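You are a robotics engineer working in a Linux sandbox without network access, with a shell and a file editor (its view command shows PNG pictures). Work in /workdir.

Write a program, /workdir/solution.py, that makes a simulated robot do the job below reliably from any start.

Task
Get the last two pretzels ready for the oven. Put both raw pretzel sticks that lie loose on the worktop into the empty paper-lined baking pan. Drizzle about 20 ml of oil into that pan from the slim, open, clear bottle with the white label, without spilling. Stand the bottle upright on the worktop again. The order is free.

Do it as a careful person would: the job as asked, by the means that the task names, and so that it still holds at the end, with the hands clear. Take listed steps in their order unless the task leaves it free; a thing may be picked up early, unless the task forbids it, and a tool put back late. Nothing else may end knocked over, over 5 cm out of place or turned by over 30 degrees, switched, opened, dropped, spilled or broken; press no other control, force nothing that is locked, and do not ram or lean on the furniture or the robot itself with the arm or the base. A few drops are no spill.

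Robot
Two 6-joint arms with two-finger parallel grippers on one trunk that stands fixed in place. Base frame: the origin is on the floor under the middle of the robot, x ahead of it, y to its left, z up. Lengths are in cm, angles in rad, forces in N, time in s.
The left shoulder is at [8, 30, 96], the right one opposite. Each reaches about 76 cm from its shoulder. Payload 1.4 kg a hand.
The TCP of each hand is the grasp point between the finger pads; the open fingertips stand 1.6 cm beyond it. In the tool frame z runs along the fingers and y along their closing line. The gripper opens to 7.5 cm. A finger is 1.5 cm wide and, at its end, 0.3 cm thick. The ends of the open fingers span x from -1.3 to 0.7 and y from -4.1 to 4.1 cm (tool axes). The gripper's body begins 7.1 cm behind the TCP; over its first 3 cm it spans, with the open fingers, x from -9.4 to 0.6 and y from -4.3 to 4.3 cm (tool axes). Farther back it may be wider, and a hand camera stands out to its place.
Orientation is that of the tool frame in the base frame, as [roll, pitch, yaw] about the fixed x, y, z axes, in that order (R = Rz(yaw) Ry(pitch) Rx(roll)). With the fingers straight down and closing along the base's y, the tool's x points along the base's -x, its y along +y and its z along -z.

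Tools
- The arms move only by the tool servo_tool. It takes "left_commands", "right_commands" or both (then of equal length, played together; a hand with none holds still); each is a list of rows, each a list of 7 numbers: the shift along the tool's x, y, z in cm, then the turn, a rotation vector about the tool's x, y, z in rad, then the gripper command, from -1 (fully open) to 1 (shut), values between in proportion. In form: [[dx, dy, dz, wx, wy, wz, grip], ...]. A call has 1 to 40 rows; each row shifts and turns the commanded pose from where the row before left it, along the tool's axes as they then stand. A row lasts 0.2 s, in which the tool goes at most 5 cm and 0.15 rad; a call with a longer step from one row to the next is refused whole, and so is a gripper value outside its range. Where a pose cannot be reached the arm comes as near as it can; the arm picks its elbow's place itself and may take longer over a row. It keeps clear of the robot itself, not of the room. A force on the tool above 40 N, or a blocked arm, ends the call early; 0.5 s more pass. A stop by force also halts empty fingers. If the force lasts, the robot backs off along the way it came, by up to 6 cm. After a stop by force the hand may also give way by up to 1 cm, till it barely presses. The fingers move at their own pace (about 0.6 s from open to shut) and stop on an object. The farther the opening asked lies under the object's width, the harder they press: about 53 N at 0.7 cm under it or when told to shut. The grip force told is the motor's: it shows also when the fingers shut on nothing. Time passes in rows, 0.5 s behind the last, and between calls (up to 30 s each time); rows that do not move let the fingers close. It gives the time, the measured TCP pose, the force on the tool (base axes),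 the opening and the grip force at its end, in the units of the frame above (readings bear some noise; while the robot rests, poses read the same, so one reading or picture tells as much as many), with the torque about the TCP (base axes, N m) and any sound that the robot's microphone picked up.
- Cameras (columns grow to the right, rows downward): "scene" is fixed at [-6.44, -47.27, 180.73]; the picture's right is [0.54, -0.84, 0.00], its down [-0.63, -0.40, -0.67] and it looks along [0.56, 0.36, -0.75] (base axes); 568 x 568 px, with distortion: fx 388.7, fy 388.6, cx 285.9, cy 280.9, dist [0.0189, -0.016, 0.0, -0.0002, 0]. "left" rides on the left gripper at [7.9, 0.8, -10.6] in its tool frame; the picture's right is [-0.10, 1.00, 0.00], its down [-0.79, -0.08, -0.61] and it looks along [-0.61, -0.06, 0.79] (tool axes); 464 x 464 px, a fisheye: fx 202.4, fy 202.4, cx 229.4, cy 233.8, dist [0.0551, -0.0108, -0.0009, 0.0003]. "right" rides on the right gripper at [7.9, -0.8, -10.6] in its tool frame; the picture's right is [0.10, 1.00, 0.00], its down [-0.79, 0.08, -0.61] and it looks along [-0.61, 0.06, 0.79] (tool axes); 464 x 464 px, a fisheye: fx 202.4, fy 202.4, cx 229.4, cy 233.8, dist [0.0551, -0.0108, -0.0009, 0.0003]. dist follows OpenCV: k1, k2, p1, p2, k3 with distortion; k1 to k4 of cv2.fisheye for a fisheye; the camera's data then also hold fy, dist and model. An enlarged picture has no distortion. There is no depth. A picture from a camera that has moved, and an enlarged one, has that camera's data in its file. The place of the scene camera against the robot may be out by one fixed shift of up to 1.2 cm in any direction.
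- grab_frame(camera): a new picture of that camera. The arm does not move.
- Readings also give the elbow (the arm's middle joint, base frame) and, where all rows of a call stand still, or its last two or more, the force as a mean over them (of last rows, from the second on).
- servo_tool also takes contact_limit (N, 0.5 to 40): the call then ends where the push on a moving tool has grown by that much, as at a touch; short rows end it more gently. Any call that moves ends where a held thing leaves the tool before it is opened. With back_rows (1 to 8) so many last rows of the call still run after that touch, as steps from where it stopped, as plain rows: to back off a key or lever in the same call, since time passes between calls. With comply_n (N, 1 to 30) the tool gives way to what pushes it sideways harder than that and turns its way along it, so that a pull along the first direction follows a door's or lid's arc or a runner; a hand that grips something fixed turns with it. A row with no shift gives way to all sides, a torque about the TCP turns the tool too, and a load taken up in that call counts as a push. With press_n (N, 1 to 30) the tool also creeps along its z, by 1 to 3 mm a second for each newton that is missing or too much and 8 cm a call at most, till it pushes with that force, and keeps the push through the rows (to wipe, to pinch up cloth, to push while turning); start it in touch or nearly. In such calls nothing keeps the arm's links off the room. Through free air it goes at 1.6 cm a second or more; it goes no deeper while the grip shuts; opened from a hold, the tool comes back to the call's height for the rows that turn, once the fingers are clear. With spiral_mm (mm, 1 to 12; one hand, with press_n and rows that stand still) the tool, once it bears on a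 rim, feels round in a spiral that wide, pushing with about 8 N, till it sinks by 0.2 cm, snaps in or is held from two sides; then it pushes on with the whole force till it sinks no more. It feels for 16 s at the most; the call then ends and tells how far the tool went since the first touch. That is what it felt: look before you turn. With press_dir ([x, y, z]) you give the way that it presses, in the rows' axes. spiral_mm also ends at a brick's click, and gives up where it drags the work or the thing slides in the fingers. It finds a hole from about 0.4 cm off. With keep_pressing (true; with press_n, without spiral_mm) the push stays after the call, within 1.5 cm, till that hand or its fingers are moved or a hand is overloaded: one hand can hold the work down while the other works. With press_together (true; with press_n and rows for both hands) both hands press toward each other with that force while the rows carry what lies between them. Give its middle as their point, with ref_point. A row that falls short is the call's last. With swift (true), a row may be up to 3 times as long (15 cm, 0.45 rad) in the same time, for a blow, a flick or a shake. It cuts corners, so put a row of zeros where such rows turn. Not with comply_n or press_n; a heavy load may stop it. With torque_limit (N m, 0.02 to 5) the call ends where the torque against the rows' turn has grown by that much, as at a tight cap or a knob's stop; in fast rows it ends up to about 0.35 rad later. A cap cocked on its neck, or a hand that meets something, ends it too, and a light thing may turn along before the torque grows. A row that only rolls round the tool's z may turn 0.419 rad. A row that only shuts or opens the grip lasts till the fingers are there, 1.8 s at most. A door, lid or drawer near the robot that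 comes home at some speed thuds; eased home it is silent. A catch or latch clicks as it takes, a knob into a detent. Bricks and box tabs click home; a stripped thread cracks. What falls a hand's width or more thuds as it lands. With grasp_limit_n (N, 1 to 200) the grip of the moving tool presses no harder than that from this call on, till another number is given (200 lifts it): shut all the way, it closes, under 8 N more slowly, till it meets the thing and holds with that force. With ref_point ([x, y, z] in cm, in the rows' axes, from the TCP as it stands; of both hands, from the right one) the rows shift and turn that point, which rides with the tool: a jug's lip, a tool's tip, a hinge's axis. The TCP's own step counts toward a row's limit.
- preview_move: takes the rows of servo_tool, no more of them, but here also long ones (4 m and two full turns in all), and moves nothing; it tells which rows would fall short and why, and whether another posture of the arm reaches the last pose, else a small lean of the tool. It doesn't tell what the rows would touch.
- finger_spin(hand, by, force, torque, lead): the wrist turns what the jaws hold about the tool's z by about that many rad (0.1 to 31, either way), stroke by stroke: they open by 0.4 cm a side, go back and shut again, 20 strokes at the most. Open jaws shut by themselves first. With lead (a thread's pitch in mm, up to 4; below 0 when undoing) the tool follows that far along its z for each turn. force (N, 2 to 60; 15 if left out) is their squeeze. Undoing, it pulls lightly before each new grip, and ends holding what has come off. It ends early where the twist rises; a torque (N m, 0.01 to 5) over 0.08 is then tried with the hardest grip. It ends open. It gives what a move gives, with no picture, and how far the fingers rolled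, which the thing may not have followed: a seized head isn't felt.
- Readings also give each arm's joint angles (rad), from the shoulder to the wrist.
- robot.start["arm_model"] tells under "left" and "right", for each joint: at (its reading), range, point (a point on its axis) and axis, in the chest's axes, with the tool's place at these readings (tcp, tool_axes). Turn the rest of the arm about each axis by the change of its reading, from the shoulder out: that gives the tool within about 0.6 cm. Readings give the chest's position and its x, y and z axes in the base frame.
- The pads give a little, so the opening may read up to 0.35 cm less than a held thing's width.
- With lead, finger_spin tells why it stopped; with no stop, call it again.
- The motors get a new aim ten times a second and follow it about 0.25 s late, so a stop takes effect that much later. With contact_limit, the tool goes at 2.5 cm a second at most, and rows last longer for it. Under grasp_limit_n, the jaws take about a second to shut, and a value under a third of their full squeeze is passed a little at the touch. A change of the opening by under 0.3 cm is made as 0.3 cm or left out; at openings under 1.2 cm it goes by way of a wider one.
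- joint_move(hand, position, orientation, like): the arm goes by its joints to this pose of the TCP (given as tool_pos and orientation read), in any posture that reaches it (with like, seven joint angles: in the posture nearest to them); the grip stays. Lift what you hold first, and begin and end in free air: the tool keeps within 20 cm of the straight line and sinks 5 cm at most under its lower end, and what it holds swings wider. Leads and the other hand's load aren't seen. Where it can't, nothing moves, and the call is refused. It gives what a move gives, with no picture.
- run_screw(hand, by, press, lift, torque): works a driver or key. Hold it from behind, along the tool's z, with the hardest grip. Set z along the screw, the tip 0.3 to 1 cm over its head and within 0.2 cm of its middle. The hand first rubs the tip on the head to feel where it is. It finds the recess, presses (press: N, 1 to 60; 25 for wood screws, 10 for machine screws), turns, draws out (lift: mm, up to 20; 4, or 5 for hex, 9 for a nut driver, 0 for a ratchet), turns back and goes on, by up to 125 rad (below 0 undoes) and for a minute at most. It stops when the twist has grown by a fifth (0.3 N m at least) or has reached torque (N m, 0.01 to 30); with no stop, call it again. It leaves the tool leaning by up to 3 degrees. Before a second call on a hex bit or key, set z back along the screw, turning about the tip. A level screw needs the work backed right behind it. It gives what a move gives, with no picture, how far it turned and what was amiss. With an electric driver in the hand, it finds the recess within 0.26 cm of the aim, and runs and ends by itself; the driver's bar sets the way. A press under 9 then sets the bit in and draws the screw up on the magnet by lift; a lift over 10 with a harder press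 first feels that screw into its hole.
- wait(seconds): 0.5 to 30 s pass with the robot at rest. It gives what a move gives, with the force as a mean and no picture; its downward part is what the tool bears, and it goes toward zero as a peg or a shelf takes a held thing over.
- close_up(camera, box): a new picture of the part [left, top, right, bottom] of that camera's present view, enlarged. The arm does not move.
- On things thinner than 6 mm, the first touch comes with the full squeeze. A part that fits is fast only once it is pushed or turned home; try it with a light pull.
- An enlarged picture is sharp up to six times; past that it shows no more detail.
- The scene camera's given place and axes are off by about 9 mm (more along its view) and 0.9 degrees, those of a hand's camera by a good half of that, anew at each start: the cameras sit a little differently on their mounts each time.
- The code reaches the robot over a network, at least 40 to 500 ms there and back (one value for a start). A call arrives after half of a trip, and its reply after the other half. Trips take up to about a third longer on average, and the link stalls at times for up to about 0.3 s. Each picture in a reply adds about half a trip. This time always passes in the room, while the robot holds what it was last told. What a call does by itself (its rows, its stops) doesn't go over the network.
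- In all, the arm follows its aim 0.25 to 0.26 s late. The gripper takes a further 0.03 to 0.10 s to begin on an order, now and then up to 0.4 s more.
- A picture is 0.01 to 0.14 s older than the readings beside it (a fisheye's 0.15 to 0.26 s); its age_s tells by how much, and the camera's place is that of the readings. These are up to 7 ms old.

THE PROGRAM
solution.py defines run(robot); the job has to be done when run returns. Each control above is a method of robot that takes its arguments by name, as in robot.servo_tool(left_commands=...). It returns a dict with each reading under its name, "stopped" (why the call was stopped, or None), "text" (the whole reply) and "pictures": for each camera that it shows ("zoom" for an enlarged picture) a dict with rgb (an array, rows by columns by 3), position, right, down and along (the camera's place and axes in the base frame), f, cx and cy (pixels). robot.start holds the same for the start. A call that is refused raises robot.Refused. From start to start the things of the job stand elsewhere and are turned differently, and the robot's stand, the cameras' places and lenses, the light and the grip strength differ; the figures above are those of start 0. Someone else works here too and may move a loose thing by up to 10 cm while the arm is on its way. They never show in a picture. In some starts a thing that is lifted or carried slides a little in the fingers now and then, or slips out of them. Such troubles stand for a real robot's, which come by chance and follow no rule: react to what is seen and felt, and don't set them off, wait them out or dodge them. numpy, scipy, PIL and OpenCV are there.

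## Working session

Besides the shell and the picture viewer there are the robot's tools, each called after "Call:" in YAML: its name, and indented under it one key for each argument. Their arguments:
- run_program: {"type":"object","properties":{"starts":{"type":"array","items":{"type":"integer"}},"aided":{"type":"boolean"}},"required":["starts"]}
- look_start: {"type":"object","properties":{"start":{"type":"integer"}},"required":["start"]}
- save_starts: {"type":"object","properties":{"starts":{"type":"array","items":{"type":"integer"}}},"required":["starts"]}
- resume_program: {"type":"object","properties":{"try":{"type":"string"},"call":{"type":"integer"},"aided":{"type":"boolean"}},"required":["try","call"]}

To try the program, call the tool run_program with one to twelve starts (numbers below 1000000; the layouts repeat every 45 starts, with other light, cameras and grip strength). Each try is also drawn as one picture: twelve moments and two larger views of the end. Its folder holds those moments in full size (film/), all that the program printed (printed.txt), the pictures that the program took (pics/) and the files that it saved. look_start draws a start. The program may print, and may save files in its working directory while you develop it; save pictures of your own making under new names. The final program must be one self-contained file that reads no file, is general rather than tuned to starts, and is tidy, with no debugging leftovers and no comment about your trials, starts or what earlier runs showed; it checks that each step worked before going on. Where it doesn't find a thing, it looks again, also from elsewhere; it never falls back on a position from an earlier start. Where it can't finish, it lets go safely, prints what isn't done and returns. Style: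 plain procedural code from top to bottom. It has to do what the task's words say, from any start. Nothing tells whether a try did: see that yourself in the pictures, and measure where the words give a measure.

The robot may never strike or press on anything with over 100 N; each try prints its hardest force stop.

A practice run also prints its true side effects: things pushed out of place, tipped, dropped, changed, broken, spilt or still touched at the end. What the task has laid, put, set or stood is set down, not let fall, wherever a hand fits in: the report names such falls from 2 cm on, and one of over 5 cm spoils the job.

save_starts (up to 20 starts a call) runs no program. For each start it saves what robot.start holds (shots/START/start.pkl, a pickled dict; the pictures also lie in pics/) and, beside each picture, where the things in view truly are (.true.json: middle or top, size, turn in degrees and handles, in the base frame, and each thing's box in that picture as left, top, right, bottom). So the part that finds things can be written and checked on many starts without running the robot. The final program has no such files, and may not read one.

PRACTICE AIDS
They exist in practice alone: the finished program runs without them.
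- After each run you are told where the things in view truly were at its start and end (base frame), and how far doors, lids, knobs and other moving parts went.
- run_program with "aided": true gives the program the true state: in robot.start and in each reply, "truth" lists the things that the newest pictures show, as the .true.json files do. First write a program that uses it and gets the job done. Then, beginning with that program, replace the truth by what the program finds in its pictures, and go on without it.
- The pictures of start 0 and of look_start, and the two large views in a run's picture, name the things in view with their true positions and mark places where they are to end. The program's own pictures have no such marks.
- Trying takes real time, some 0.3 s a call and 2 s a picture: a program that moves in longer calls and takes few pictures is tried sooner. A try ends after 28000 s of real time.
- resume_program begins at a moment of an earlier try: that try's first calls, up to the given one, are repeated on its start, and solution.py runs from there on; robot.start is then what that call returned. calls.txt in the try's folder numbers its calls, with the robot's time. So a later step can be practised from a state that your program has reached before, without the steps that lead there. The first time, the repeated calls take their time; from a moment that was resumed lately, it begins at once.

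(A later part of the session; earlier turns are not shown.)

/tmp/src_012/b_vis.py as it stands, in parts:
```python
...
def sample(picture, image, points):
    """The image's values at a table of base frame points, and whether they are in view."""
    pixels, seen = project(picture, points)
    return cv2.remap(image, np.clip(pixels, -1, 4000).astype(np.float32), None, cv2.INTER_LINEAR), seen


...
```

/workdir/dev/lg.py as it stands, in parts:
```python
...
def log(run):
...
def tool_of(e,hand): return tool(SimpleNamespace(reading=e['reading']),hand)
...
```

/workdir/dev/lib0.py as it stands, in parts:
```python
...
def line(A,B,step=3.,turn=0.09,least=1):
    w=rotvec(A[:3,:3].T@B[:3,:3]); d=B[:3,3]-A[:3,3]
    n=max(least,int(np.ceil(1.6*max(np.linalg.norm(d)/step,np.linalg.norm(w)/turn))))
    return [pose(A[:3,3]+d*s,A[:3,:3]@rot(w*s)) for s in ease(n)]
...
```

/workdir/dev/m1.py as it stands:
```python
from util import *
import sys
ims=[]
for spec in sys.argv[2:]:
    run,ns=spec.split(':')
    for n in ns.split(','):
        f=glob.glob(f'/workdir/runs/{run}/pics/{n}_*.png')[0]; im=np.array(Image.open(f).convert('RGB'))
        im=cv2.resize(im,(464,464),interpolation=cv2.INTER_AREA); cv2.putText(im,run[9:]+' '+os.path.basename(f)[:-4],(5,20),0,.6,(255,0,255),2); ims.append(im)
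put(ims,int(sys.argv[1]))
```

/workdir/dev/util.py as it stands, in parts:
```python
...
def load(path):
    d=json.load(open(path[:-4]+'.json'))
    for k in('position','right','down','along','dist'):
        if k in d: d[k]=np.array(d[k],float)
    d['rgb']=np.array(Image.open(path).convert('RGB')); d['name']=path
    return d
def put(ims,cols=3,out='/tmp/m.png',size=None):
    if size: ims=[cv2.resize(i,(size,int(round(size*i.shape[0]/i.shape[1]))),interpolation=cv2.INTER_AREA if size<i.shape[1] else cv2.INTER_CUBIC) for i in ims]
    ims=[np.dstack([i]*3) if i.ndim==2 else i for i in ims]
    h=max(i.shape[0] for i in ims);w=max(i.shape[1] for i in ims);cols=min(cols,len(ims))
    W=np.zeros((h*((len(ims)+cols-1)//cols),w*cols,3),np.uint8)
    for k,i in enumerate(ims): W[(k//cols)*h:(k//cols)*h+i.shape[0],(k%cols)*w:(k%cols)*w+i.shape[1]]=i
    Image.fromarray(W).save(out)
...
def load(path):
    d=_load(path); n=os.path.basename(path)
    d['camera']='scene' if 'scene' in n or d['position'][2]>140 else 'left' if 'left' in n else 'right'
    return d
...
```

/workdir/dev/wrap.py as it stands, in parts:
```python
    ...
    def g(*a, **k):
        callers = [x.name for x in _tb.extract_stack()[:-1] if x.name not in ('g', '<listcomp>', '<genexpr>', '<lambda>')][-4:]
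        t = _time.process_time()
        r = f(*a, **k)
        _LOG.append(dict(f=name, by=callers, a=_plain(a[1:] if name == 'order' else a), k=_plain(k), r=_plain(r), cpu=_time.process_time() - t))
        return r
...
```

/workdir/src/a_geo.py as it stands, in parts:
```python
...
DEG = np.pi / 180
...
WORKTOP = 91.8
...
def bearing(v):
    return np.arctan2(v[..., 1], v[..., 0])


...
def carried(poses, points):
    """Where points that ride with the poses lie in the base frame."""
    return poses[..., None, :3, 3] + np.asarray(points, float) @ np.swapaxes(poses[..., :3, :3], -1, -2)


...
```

```bash
cd /workdir/dev && cat > q2.py <<'EOF'
from lg import *
L=log(sys.argv[1]); lo,hi=int(sys.argv[2]),int(sys.argv[3]); hand=sys.argv[4]
for e in L:
    if e['f']=='order' and lo<=e['n']<=hi and 'left_tool_pos' in e['r'] and e['a'][0] not in('grab_frame','close_up'):
        k,r=e['k'],e['r']; T=tool_of(e,hand)
        B=[t for t in r.get('truth',[]) if t['name']=='oil bottle']
        print(e['n'],e['t'],[b for b in e['by'] if b not in('follow','persist')][-2:],len(k.get(hand+'_commands',[])),T[:3,3]-[0,0,WORKTOP],'az%.0f dip%.0f'%(bearing(T[:3,2])/DEG,-np.arcsin(T[2,2])/DEG),'elb %.2f'%r[hand+'_joint angles'][3],'o%.2f f%.0f'%(r[hand+'_opening'],r[hand+'_gripper_force']),r[hand+'_wrist_force'],B and (B[0]['centre'],B[0].get('tilt')),(r['stopped'] or '')[:60])
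EOF
python3 q2.py 015_start64 74 90 right; python3 q2.py 015_start64 108 121 right; python3 m1.py 4 015_start64:091,096,097,102,107,132,137,141 2>&1 | tail -1; ls ../runs/015_start64/pics | grep png | sed -n 45,75p | tr '\n' ' '
```

```text
74 116.2 ['close_in', 'glide'] 3 [70.7 -1.2 10.1] az24 dip6 elb 1.07 o7.50 f0 [-9.8, -4.5, -1.2] ([72.1, 0.4, 102.1], 0) 
75 117.0 ['close_in', 'glide'] 1 [71.2 -1.   9.8] az24 dip7 elb 1.02 o7.50 f0 [-13.3, -5.7, -0.6] ([72.1, 0.4, 102.1], 0) 
78 119.1 ['close_in', 'glide'] 2 [72.8 -0.1 10. ] az24 dip5 elb 0.85 o7.50 f0 [-11.5, -4.9, -2.0] ([72.1, 0.4, 102.1], 0) 
79 119.9 ['close_in', 'glide'] 1 [73.2  0.3 10. ] az25 dip5 elb 0.77 o7.50 f0 [-15.0, -6.7, 0.1] ([72.1, 0.4, 102.1], 0) 
80 122.7 ['take_bottle', 'set_opening'] 6 [73.3  0.3 10. ] az24 dip5 elb 0.77 o6.31 f27 [-5.8, -3.6, 0.0] ([72.2, 0.3, 102.2], 0) 
83 126.6 ['carry_bottle', 'glide'] 3 [73.6  0.5 16.2] az25 dip3 elb 0.29 o2.77 f25 [-1.3, -0.5, 0.5] ([72.9, 0.9, 102.2], 1) stopped in row 3 (right hand): the held thing left the tool;
84 127.4 ['carry_bottle', 'glide'] 1 [73.2  0.3 19.3] az25 dip-0 elb 0.41 o2.75 f30 [6.6, 3.0, 1.8] ([72.3, 0.7, 102.2], 2) 
85 128.6 ['carry_bottle', 'glide'] 3 [73.2  0.3 18. ] az24 dip2 elb 0.39 o2.74 f30 [-8.4, -4.0, 2.2] ([72.3, 0.7, 102.2], 2) 
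87 133.2 ['let_go', 'set_opening'] 1 [72.8  0.2 11.2] az25 dip13 elb 0.35 o7.50 f0 [2.9, 1.8, 1.3] ([72.4, 0.9, 102.1], 0) 
88 135.3 ['back_away', 'glide'] 5 [67.  -2.5 12. ] az24 dip11 elb 1.24 o7.50 f0 [-11.7, -5.1, -3.4] ([72.4, 0.9, 102.1], 0) stopped in row 5 (right hand): the arm was blocked; the comm
89 136.7 ['back_away', 'glide'] 4 [62.4 -4.7 13.9] az25 dip14 elb 1.45 o7.50 f0 [2.2, 1.3, -1.8] ([72.4, 0.9, 102.1], 0) 
109 161.6 ['close_in', 'glide'] 2 [72.9  0.7 10.1] az24 dip6 elb 0.76 o7.50 f0 [-4.8, -2.4, 1.7] ([72.4, 0.9, 102.1], 0) 
110 162.4 ['close_in', 'glide'] 1 [73.5  1.   9.8] az24 dip6 elb 0.67 o7.50 f0 [-4.6, -2.5, 0.1] ([72.4, 0.9, 102.1], 0) 
111 164.8 ['take_bottle', 'set_opening'] 6 [73.5  1.   9.8] az24 dip6 elb 0.67 o6.02 f26 [-3.1, -1.7, 0.4] ([72.4, 1.0, 102.2], 0) 
114 168.7 ['carry_bottle', 'glide'] 3 [73.3  0.9 17.7] az24 dip1 elb 0.28 o4.10 f30 [-4.6, -1.8, 2.0] ([73.5, 1.6, 102.2], 1) stopped in row 3 (right hand): the held thing left the tool;
115 169.8 ['carry_bottle', 'glide'] 2 [73.5  1.1 14.1] az24 dip6 elb 0.25 o4.10 f31 [0.2, 0.3, -0.4] ([73.5, 1.6, 102.2], 0) 
117 173.8 ['let_go', 'set_opening'] 1 [73.3  0.9 15.4] az24 dip5 elb 0.28 o7.50 f0 [-3.5, -2.4, 1.9] ([73.5, 1.7, 102.1], 0) 
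118 175.4 ['back_away', 'glide'] 5 [68.  -1.6 12.8] az24 dip7 elb 1.19 o7.50 f0 [0.9, 0.5, -2.0] ([73.5, 1.7, 102.1], 0) 
119 177.0 ['back_away', 'glide'] 5 [62.5 -3.9 20.6] az24 dip4 elb 1.41 o7.50 f0 [4.3, 1.4, 0.5] ([73.5, 1.7, 102.1], 0) 
121 182.0 ['survey', 'travel'] 21 [ 27.5 -32.5  28. ] az-7 dip40 elb 1.43 o7.50 f0 [1.0, 2.7, -1.3] ([73.5, 1.7, 102.1], 0) 
IndexError: list index out of range
118_right.png 119_zoom.png 122_right.png 123_zoom.png 126_right.png 127_zoom.png 132_right.png 133_zoom.png 137_zoom.png 141_right.png 144_right.png 145_left.png 146_scene.png 147_zoom.png 151_right.png 152_zoom.png 155_right.png 156_left.png 157_scene.png 158_zoom.png 160_right.png 161_left.png 162_scene.png 163_zoom.png 165_right.png 166_left.png 167_scene.png 168_zoom.png 
```

```bash
cd /workdir/dev && ls ../runs/015_start64/pics | grep png | sed -n 30,46p | tr '\n' ' '; cat m1.py; python3 m1.py 4 015_start64:091,097,098,102,107,132,133,137 2>&1 | tail -1; python3 q2.py 012_start64 60 140 right | grep -A4 "take_bottle', 'set" | cut -c1-220 | head -24
```

```text
082_right.png 083_zoom.png 086_right.png 087_zoom.png 091_right.png 092_zoom.png 097_right.png 098_zoom.png 102_zoom.png 107_right.png 108_zoom.png 111_right.png 112_left.png 113_scene.png 114_zoom.png 118_right.png 119_zoom.png from util import *
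import sys
ims=[]
for spec in sys.argv[2:]:
    run,ns=spec.split(':')
    for n in ns.split(','):
        f=glob.glob(f'/workdir/runs/{run}/pics/{n}_*.png')[0]; im=np.array(Image.open(f).convert('RGB'))
        im=cv2.resize(im,(464,464),interpolation=cv2.INTER_AREA); cv2.putText(im,run[9:]+' '+os.path.basename(f)[:-4],(5,20),0,.6,(255,0,255),2); ims.append(im)
put(ims,int(sys.argv[1]))
137 239.4 ['take_bottle', 'set_opening'] 6 [73.   0.2 10.5] az24 dip5 elb 0.80 o6.34 f26 [-4.4, -2.3, -0.3] ([72.1, 0.4, 102.2], 0) 
140 241.5 ['carry_bottle', 'glide'] 3 [73.1  0.  12.5] az24 dip10 elb 0.47 o6.34 f27 [-2.0, -1.2, -1.2] ([72.3, 0.5, 106.8], 1) 
```

View /tmp/m.png

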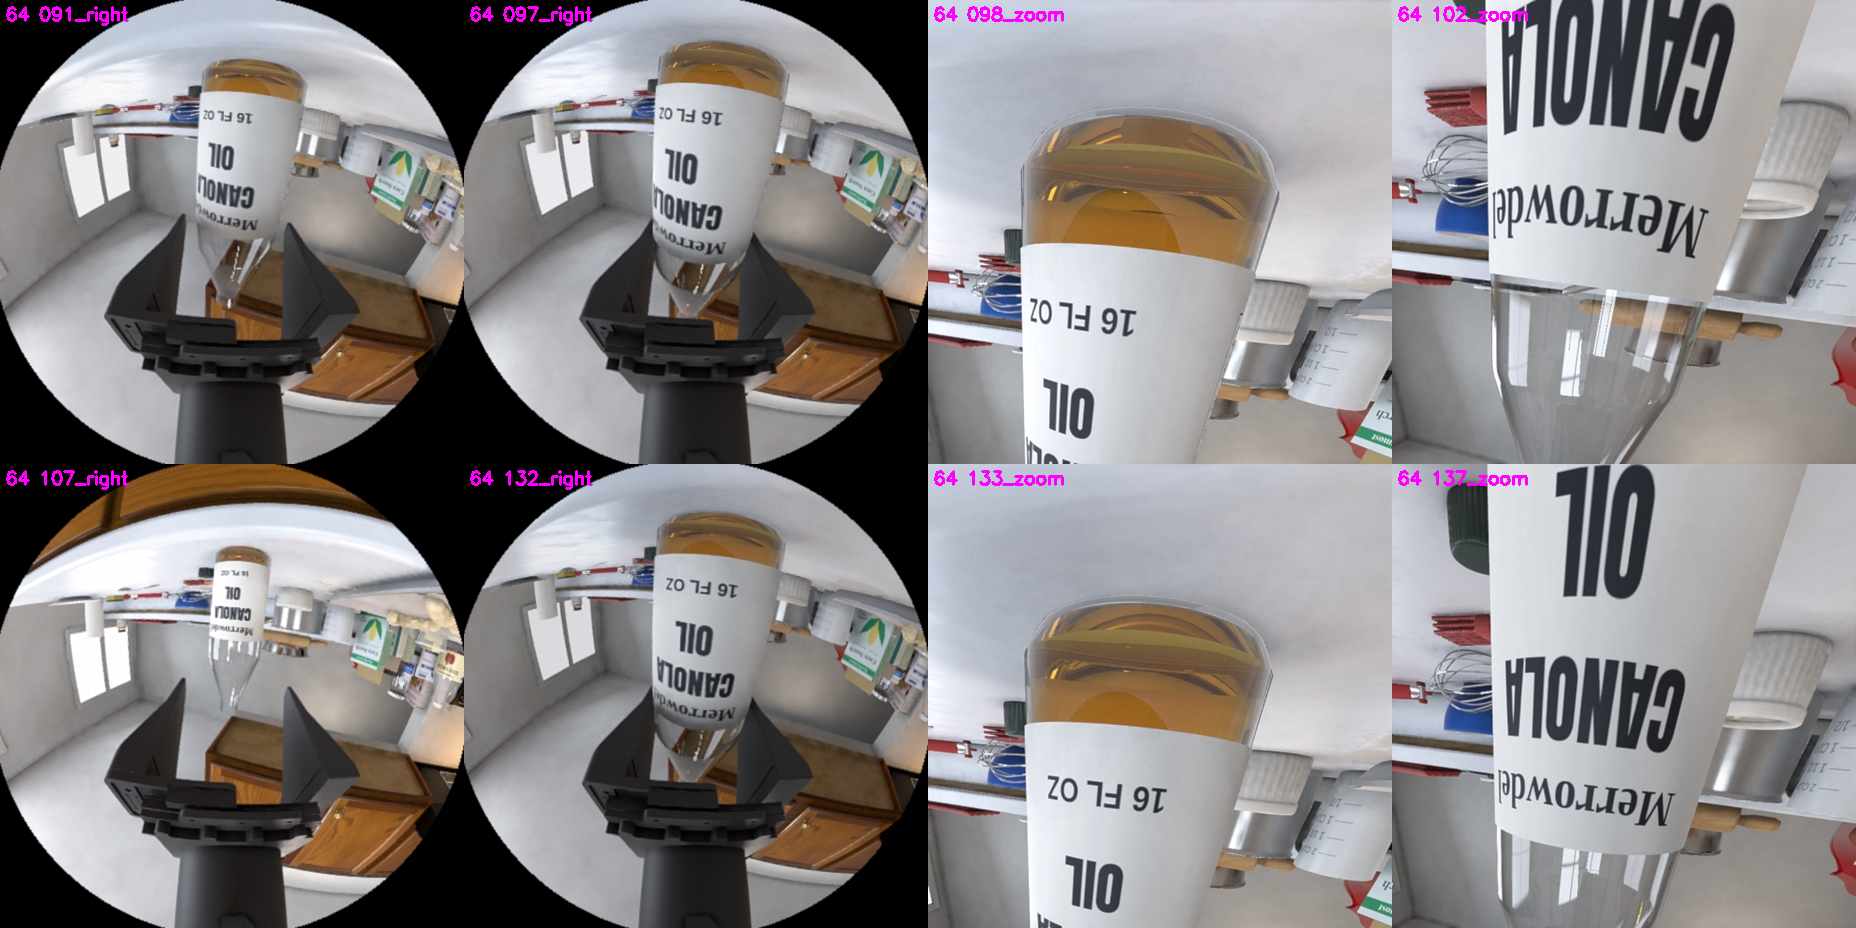

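```bash
cd /workdir/dev && python3 q2.py 012_start64 136 150 right | cut -c1-230; python3 - <<'EOF'
from lg import *
for run,ns in (('015_start64',(80,83,84,85,111,114,115)),('012_start64',(137,140))):
  for e in log(run):
    if e['f']=='order' and e['n'] in ns:
        r=e['r']; print(e['n'],r['right_joint angles'],np.round(e['k']['right_commands'],2).tolist()[:3] if e['n'] in(83,114,140) else '', r['stopped'] if e['n'] in(83,) else '')
EOF
python3 q2.py 015_start59 60 85 right | grep -A3 "take_bottle', 'set" | cut -c1-200; python3 q2.py 015_start57 60 85 right | grep -A3 "take_bottle', 'set" | cut -c1-200
```

```text
136 237.0 ['close_in', 'glide'] 1 [73.   0.1 10.4] az24 dip5 elb 0.80 o7.50 f0 [-8.6, -3.9, -1.1] ([72.1, 0.4, 102.1], 0) 
137 239.4 ['take_bottle', 'set_opening'] 6 [73.   0.2 10.5] az24 dip5 elb 0.80 o6.34 f26 [-4.4, -2.3, -0.3] ([72.1, 0.4, 102.2], 0) 
140 241.5 ['carry_bottle', 'glide'] 3 [73.1  0.  12.5] az24 dip10 elb 0.47 o6.34 f27 [-2.0, -1.2, -1.2] ([72.3, 0.5, 106.8], 1) 
141 242.5 ['carry_bottle', 'glide'] 2 [73.   0.3 15. ] az24 dip6 elb 0.53 o6.34 f27 [3.2, 1.0, -1.5] ([72.0, 0.3, 106.3], 1) 
143 246.4 ['carry_bottle', 'glide'] 14 [56.8 18.4 16.9] az50 dip3 elb 0.98 o6.34 f27 [6.0, 5.2, -1.1] ([55.8, 18.8, 108.1], 1) 
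148 252.0 ['find_vertical', 'tilt_bottle'] 16 [56.1 19.4 15.6] az38 dip17 elb 0.47 o6.34 f27 [4.3, 4.2, 2.2] ([55.7, 19.0, 106.8], 59) 
150 254.0 ['find_vertical', 'tilt_bottle'] 4 [56.1 20.4 11.8] az33 dip20 elb 0.45 o6.34 f27 [4.1, 4.2, -0.9] ([55.7, 19.5, 102.7], 73) 
80 [0.424, 1.061, 0.0, 0.766, -0.164, 1.567, -0.035]  
83 [0.424, 1.192, 0.0, 0.295, 0.14, 1.567, -0.033] [[-1.37, -0.05, -0.13, 0.0, 0.0, 0.0, 1.0], [-2.74, -0.1, -0.26, 0.0, 0.0, -0.0, 1.0], [-1.37, -0.05, -0.13, 0.0, -0.0, -0.0, 1.0]] stopped in row 3 (right hand): the held thing left the tool; the commanded pose is now the measured one
84 [0.426, 1.103, 0.0, 0.407, 0.052, 1.566, -0.035]  
85 [0.426, 1.117, 0.0, 0.394, 0.093, 1.569, -0.037]  
111 [0.438, 1.11, 0.0, 0.67, -0.101, 1.593, -0.037]  
114 [0.438, 1.183, 0.0, 0.284, 0.129, 1.592, -0.038] [[-1.37, -0.05, -0.15, 0.0, 0.0, 0.0, 1.0], [-2.73, -0.11, -0.29, -0.0, 0.0, 0.0, 1.0], [-1.37, -0.05, -0.15, 0.0, 0.0, -0.0, 1.0]] 
115 [0.438, 1.237, 0.0, 0.25, 0.188, 1.592, -0.038]  
137 [0.426, 1.037, 0.0, 0.803, -0.183, 1.571, -0.042]  
140 [0.422, 1.129, 0.0, 0.469, 0.138, 1.569, -0.042] [[-1.37, -0.06, -0.12, 0.0, 0.0, 0.0, 1.0], [-2.74, -0.12, -0.23, 0.0, 0.0, -0.0, 1.0], [-1.37, -0.06, -0.12, -0.0, 0.0, -0.0, 1.0]] 
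78 128.1 ['take_bottle', 'set_opening'] 6 [ 58.2 -58.8   8.2] az-28 dip19 elb 1.63 o6.07 f28 [-3.6, 2.9, -0.6] ([58.2, -58.5, 102.2], 0) 
81 130.6 ['carry_bottle', 'glide'] 3 [ 58.1 -58.9  10.9] az-28 dip23 elb 1.47 o6.07 f27 [-0.8, 0.0, -4.2] ([58.3, -58.7, 104.7], 4) 
83 134.2 ['carry_bottle', 'glide'] 13 [ 46.3 -39.3  14. ] az-11 dip20 elb 2.19 o6.07 f28 [4.8, -3.1, -0.1] ([46.3, -39.4, 108.1], 1) 
81 118.4 ['take_bottle', 'set_opening'] 6 [ 56.  -37.7   8.8] az-9 dip18 elb 2.08 o6.05 f27 [-0.6, 0.6, 1.1] ([56.5, -37.7, 102.2], 0) 
84 120.7 ['carry_bottle', 'glide'] 3 [ 55.8 -37.7  12.4] az-9 dip20 elb 1.94 o6.05 f27 [-1.1, 0.6, -5.1] ([56.4, -37.7, 105.7], 2) 
```

```bash
cd /workdir/dev && cat > o1.py <<'EOF'
from lg import *
for run in sorted(d.split('/')[-2] for d in glob.glob('/workdir/runs/%s/log.pkl'%sys.argv[1])):
    o=[]; v0=None
    for e in log(run):
        f,r,a=e['f'],e['r'],e['a']
        if f=='find_vertical': o.append('mis%.1f'%(a[1].misread/DEG))
        if f=='plumb_line': o.append('sup%.1f'%r[1])
        if f=='first_gauges': o.append('G'+','.join('%.0f:%.0f/%.2f'%(g.tilt/DEG,g.volume,g.match) for g in r)); 
        if f=='pour_portion': o.append('%.1f%s>'%(a[2]/DEG,'' if r else '!'))
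        if f=='oil_gone': o[-1]+='%.1f'%r if r is not None else 'None'
        if f=='follow_label' and r is not None: o.append('SLID')
        if f=='follow_label' and r is None and e['cpu']>0.3: o.append('LOST')
        if f=='order' and r.get('stopped'): o.append('STOP(%s)'%r['stopped'].split(': ')[1][:18])
    print(run[9:],' '.join(o))
EOF
python3 o1.py '015_start*'; cat p2.py | head -30
```

```text
47 sup3.9 mis3.3 G68:66/0.84,74:60/0.76,62:69/0.81,80:59/0.72 93.6>8.3 93.6>10.6 93.8> SLID9.1 94.1>14.5 94.1>15.4 94.1>17.1 94.1>17.5 94.2>18.7 94.1>20.5 SLID
56 sup3.0 mis-1.7 G68:91/0.77,74:88/0.71,62:92/0.73,80:88/0.61 91.9>3.1 92.6>6.5 92.8>8.8 93.0>11.1 93.1> SLID19.4 92.7>20.1
57 sup5.0 mis2.9 G68:79/0.81,74:77/0.66,62:79/0.82,80:77/0.68 92.6>1.4 93.5>5.5 93.9>8.5 94.1>12.7 94.1>14.3 94.2>16.4 94.1>17.9 94.1>19.3 94.0>19.2
58 sup3.1 mis-0.1 G68:101/0.73,74:105/0.66,62:98/0.71,80:108/0.66 91.2>-0.7 92.5>-0.6 93.6>3.5 94.0>5.5 94.3>10.8 94.4>14.6 94.2>16.4 94.2>18.1 94.2>20.6
59 sup7.4 mis0.7 G68:84/0.88,74:82/0.88,62:85/0.89,80:83/0.80 92.3>0.1 93.5>4.4 93.9>11.6 93.8>12.7 93.9>14.9 93.9>16.3 93.9>17.8 93.9>19.4
60 sup3.3 mis-4.2 G68:77/0.69,74:76/0.74,62:76/0.79,80:79/0.76 92.6>-0.5 93.9>0.9 94.8>4.2 95.2>8.1 95.4>13.1 95.4>16.2 95.2>17.0 95.2>17.8 95.2>19.5
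61 sup3.6 mis1.6 G68:82/0.71,62:84/0.83,74:80/0.63,80:80/0.58 92.4>2.0 93.3> SLID10.0 93.2>12.8 93.2> SLID10.6 93.5>13.1 93.6>15.7 93.6>16.7 93.6>18.4 93.6>18.5 93.5>19.1
63 STOP(the held thing lef) sup4.0 mis3.1 G68:68/0.83,74:65/0.69,62:69/0.87,80:64/0.71 93.4>3.3 94.0>7.8 94.1>10.3 94.3>13.5 94.4>17.3 94.3>20.8
64 STOP(the held thing lef) LOST STOP(the arm was blocke) STOP(the held thing lef) LOST
65 sup3.8 mis2.8 G68:84/0.79,74:81/0.81,62:86/0.67,80:81/0.85 92.3>1.7 93.2>3.5 93.7>6.0 94.1>12.2 94.0>15.5 94.0>18.3 93.8>19.4 93.8>20.3
66 sup3.9 mis0.8 G68:101/0.75,74:102/0.73,80:103/0.72,62:98/0.49 91.3>-0.0 92.5> SLID2.1 93.2>9.3 93.2>13.3 93.1>15.9 93.0> SLID15.3 93.2>16.5 93.2>17.6 93.2>18.7 93.2>19.9
from lg import *
ims=[]
for run in sys.argv[1:]:
    L=log(run); E=[e for e in L if e['f']=='look' and e['by'][-1] in('check_pan',) and e['by'][-2]=='over_pan']
    e=E[-1]; p=pic_of(e); spot=[x for x in L if x['f']=='pour_portion'][-1]['a'][1].spout.spot
    u,v=np.meshgrid(np.arange(-20,20,.1),np.arange(-20,20,.1),indexing='ij'); g=np.dstack([spot[0]-u,spot[1]-v,0*u+WORKTOP+.3])
    im=sample(p,p['rgb'],g)[0]; cv2.putText(im,run[9:]+' '+num(e),(5,20),0,.6,(255,0,255),2); ims.append(im)
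put(ims,5)
```

```bash
cd /workdir/dev && python3 - <<'EOF'
from util import *
ims=[]
for d in sorted(glob.glob('/workdir/runs/015_start*')):
    f=sorted(glob.glob(d+'/film/*'))
    if not f: continue
    print(d[-2:],[os.path.basename(x) for x in f][-4:]); break
EOF
ls ../runs/015_start47 ../runs/015_start47/film; ls ../runs/015_start47/pics | tail -5
```

```text
47 ['08_170s.png', '09_194s.png', '10_248s.png', '11_286s.png']
../runs/015_start47:
calls.txt
film
film.png
log.pkl
pics
printed.txt
solution.py

../runs/015_start47/film:
00_0s.png
01_17s.png
02_44s.png
03_59s.png
04_86s.png
05_105s.png
06_123s.png
07_141s.png
08_170s.png
09_194s.png
10_248s.png
11_286s.png
181_zoom.png
188_right.json
188_right.png
189_zoom.json
189_zoom.png
```

```bash
cd /workdir/dev && cat > fe.py <<'EOF'
from lg import *
# end of each try from the scene camera, rectified to the worktop around the pan
ims=[]
for d in sorted(glob.glob('/workdir/runs/%s'%sys.argv[1])):
    f=sorted(glob.glob(d+'/film/*'))
    if not f or not os.path.exists(d+'/log.pkl'): continue
    L=pickle.load(open(d+'/log.pkl','rb')); p=dict(L[0]['r']['pictures']['scene']); im=np.array(Image.open(f[-1]).convert('RGB')); p['rgb']=im
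    pan=[e for e in L if e['f'] in('survey',)][-1]['a'][0].pan
    u,v=np.meshgrid(np.arange(-26,26,.125),np.arange(-21,21,.125)); g=carried(pan,np.dstack([u,-v,0*u+.3]).reshape(-1,3)).reshape(u.shape+(3,))
    o=sample(p,im,g)[0]; cv2.putText(o,d.split('start')[-1],(5,20),0,.7,(255,0,255),2); cv2.line(o,(10,325),(90,325),(255,0,0),2); ims.append(o)
put(ims,4)
print(im.shape)
EOF
python3 fe.py '015_start*'
```

```text
(400, 640, 3)
```

View /tmp/m.png

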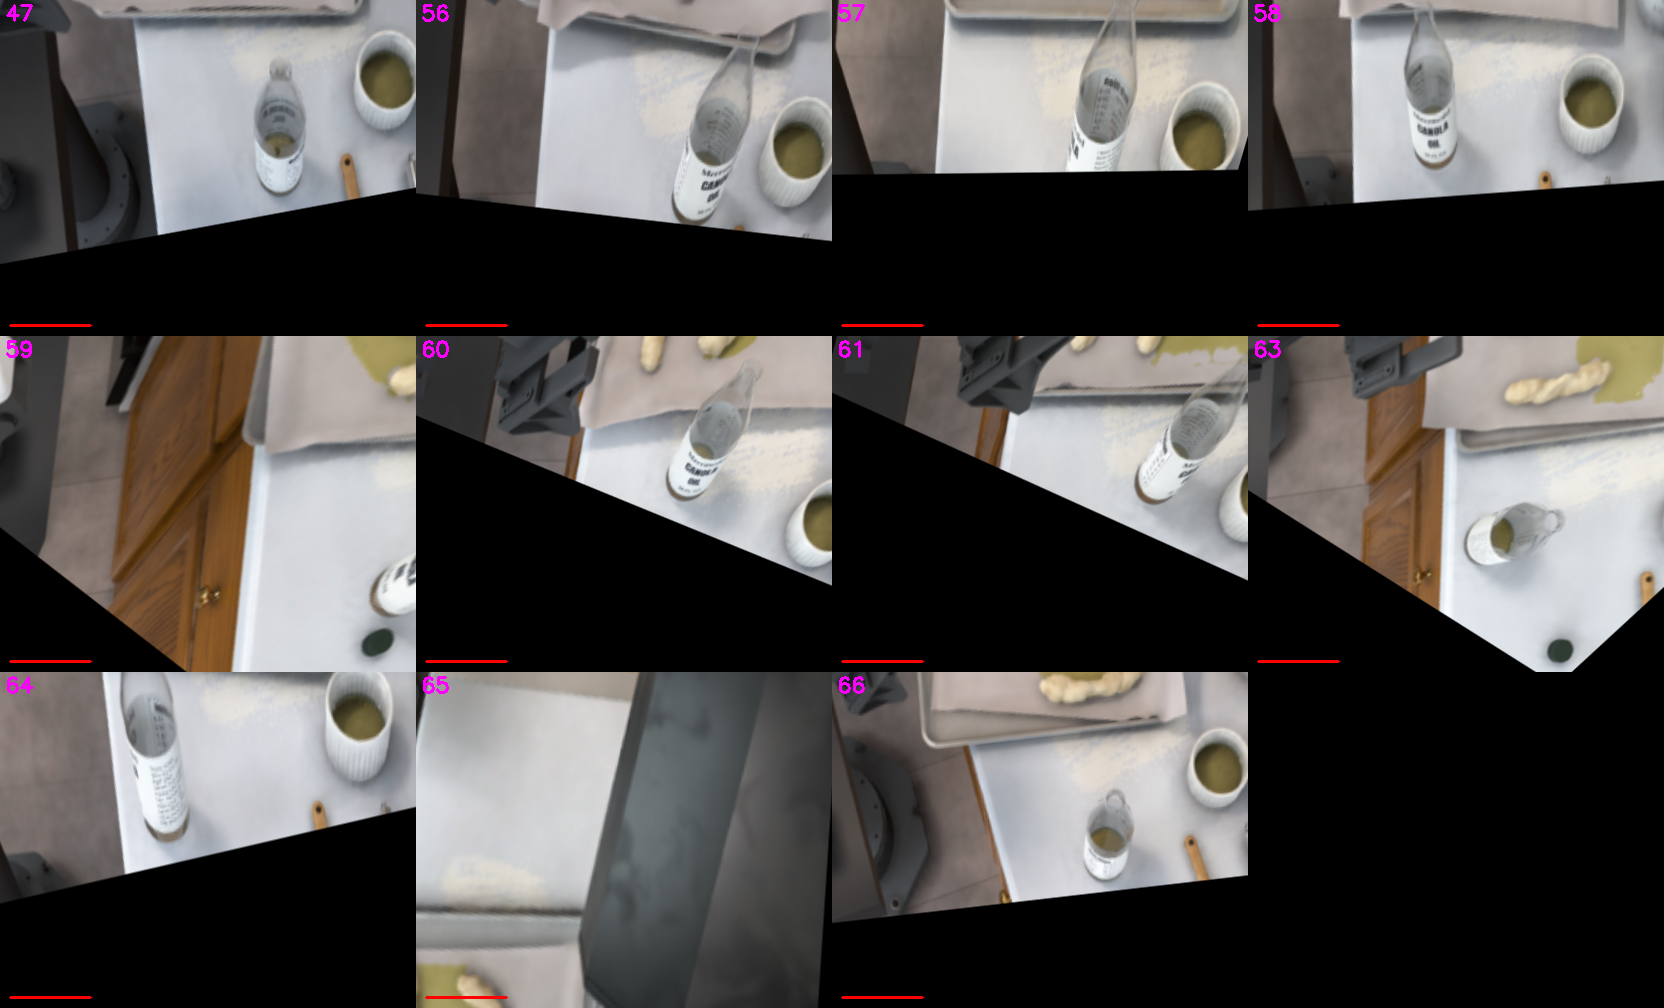

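```bash
cd /workdir/dev && sed -i "s/im=np.array(Image.open(f\[-1\]).convert('RGB')); p\['rgb'\]=im/im=np.array(Image.open(f[-1]).convert('RGB')); H,W=load(d+'\/pics\/000_scene.png')['rgb'].shape[:2]; w=round(400*W\/H); im=cv2.resize(im[:,320-w\/\/2:320+w\/\/2],(W,H),interpolation=cv2.INTER_CUBIC); p['rgb']=im/" fe.py && python3 fe.py '015_start*'
```

```text
(568, 568, 3)
```

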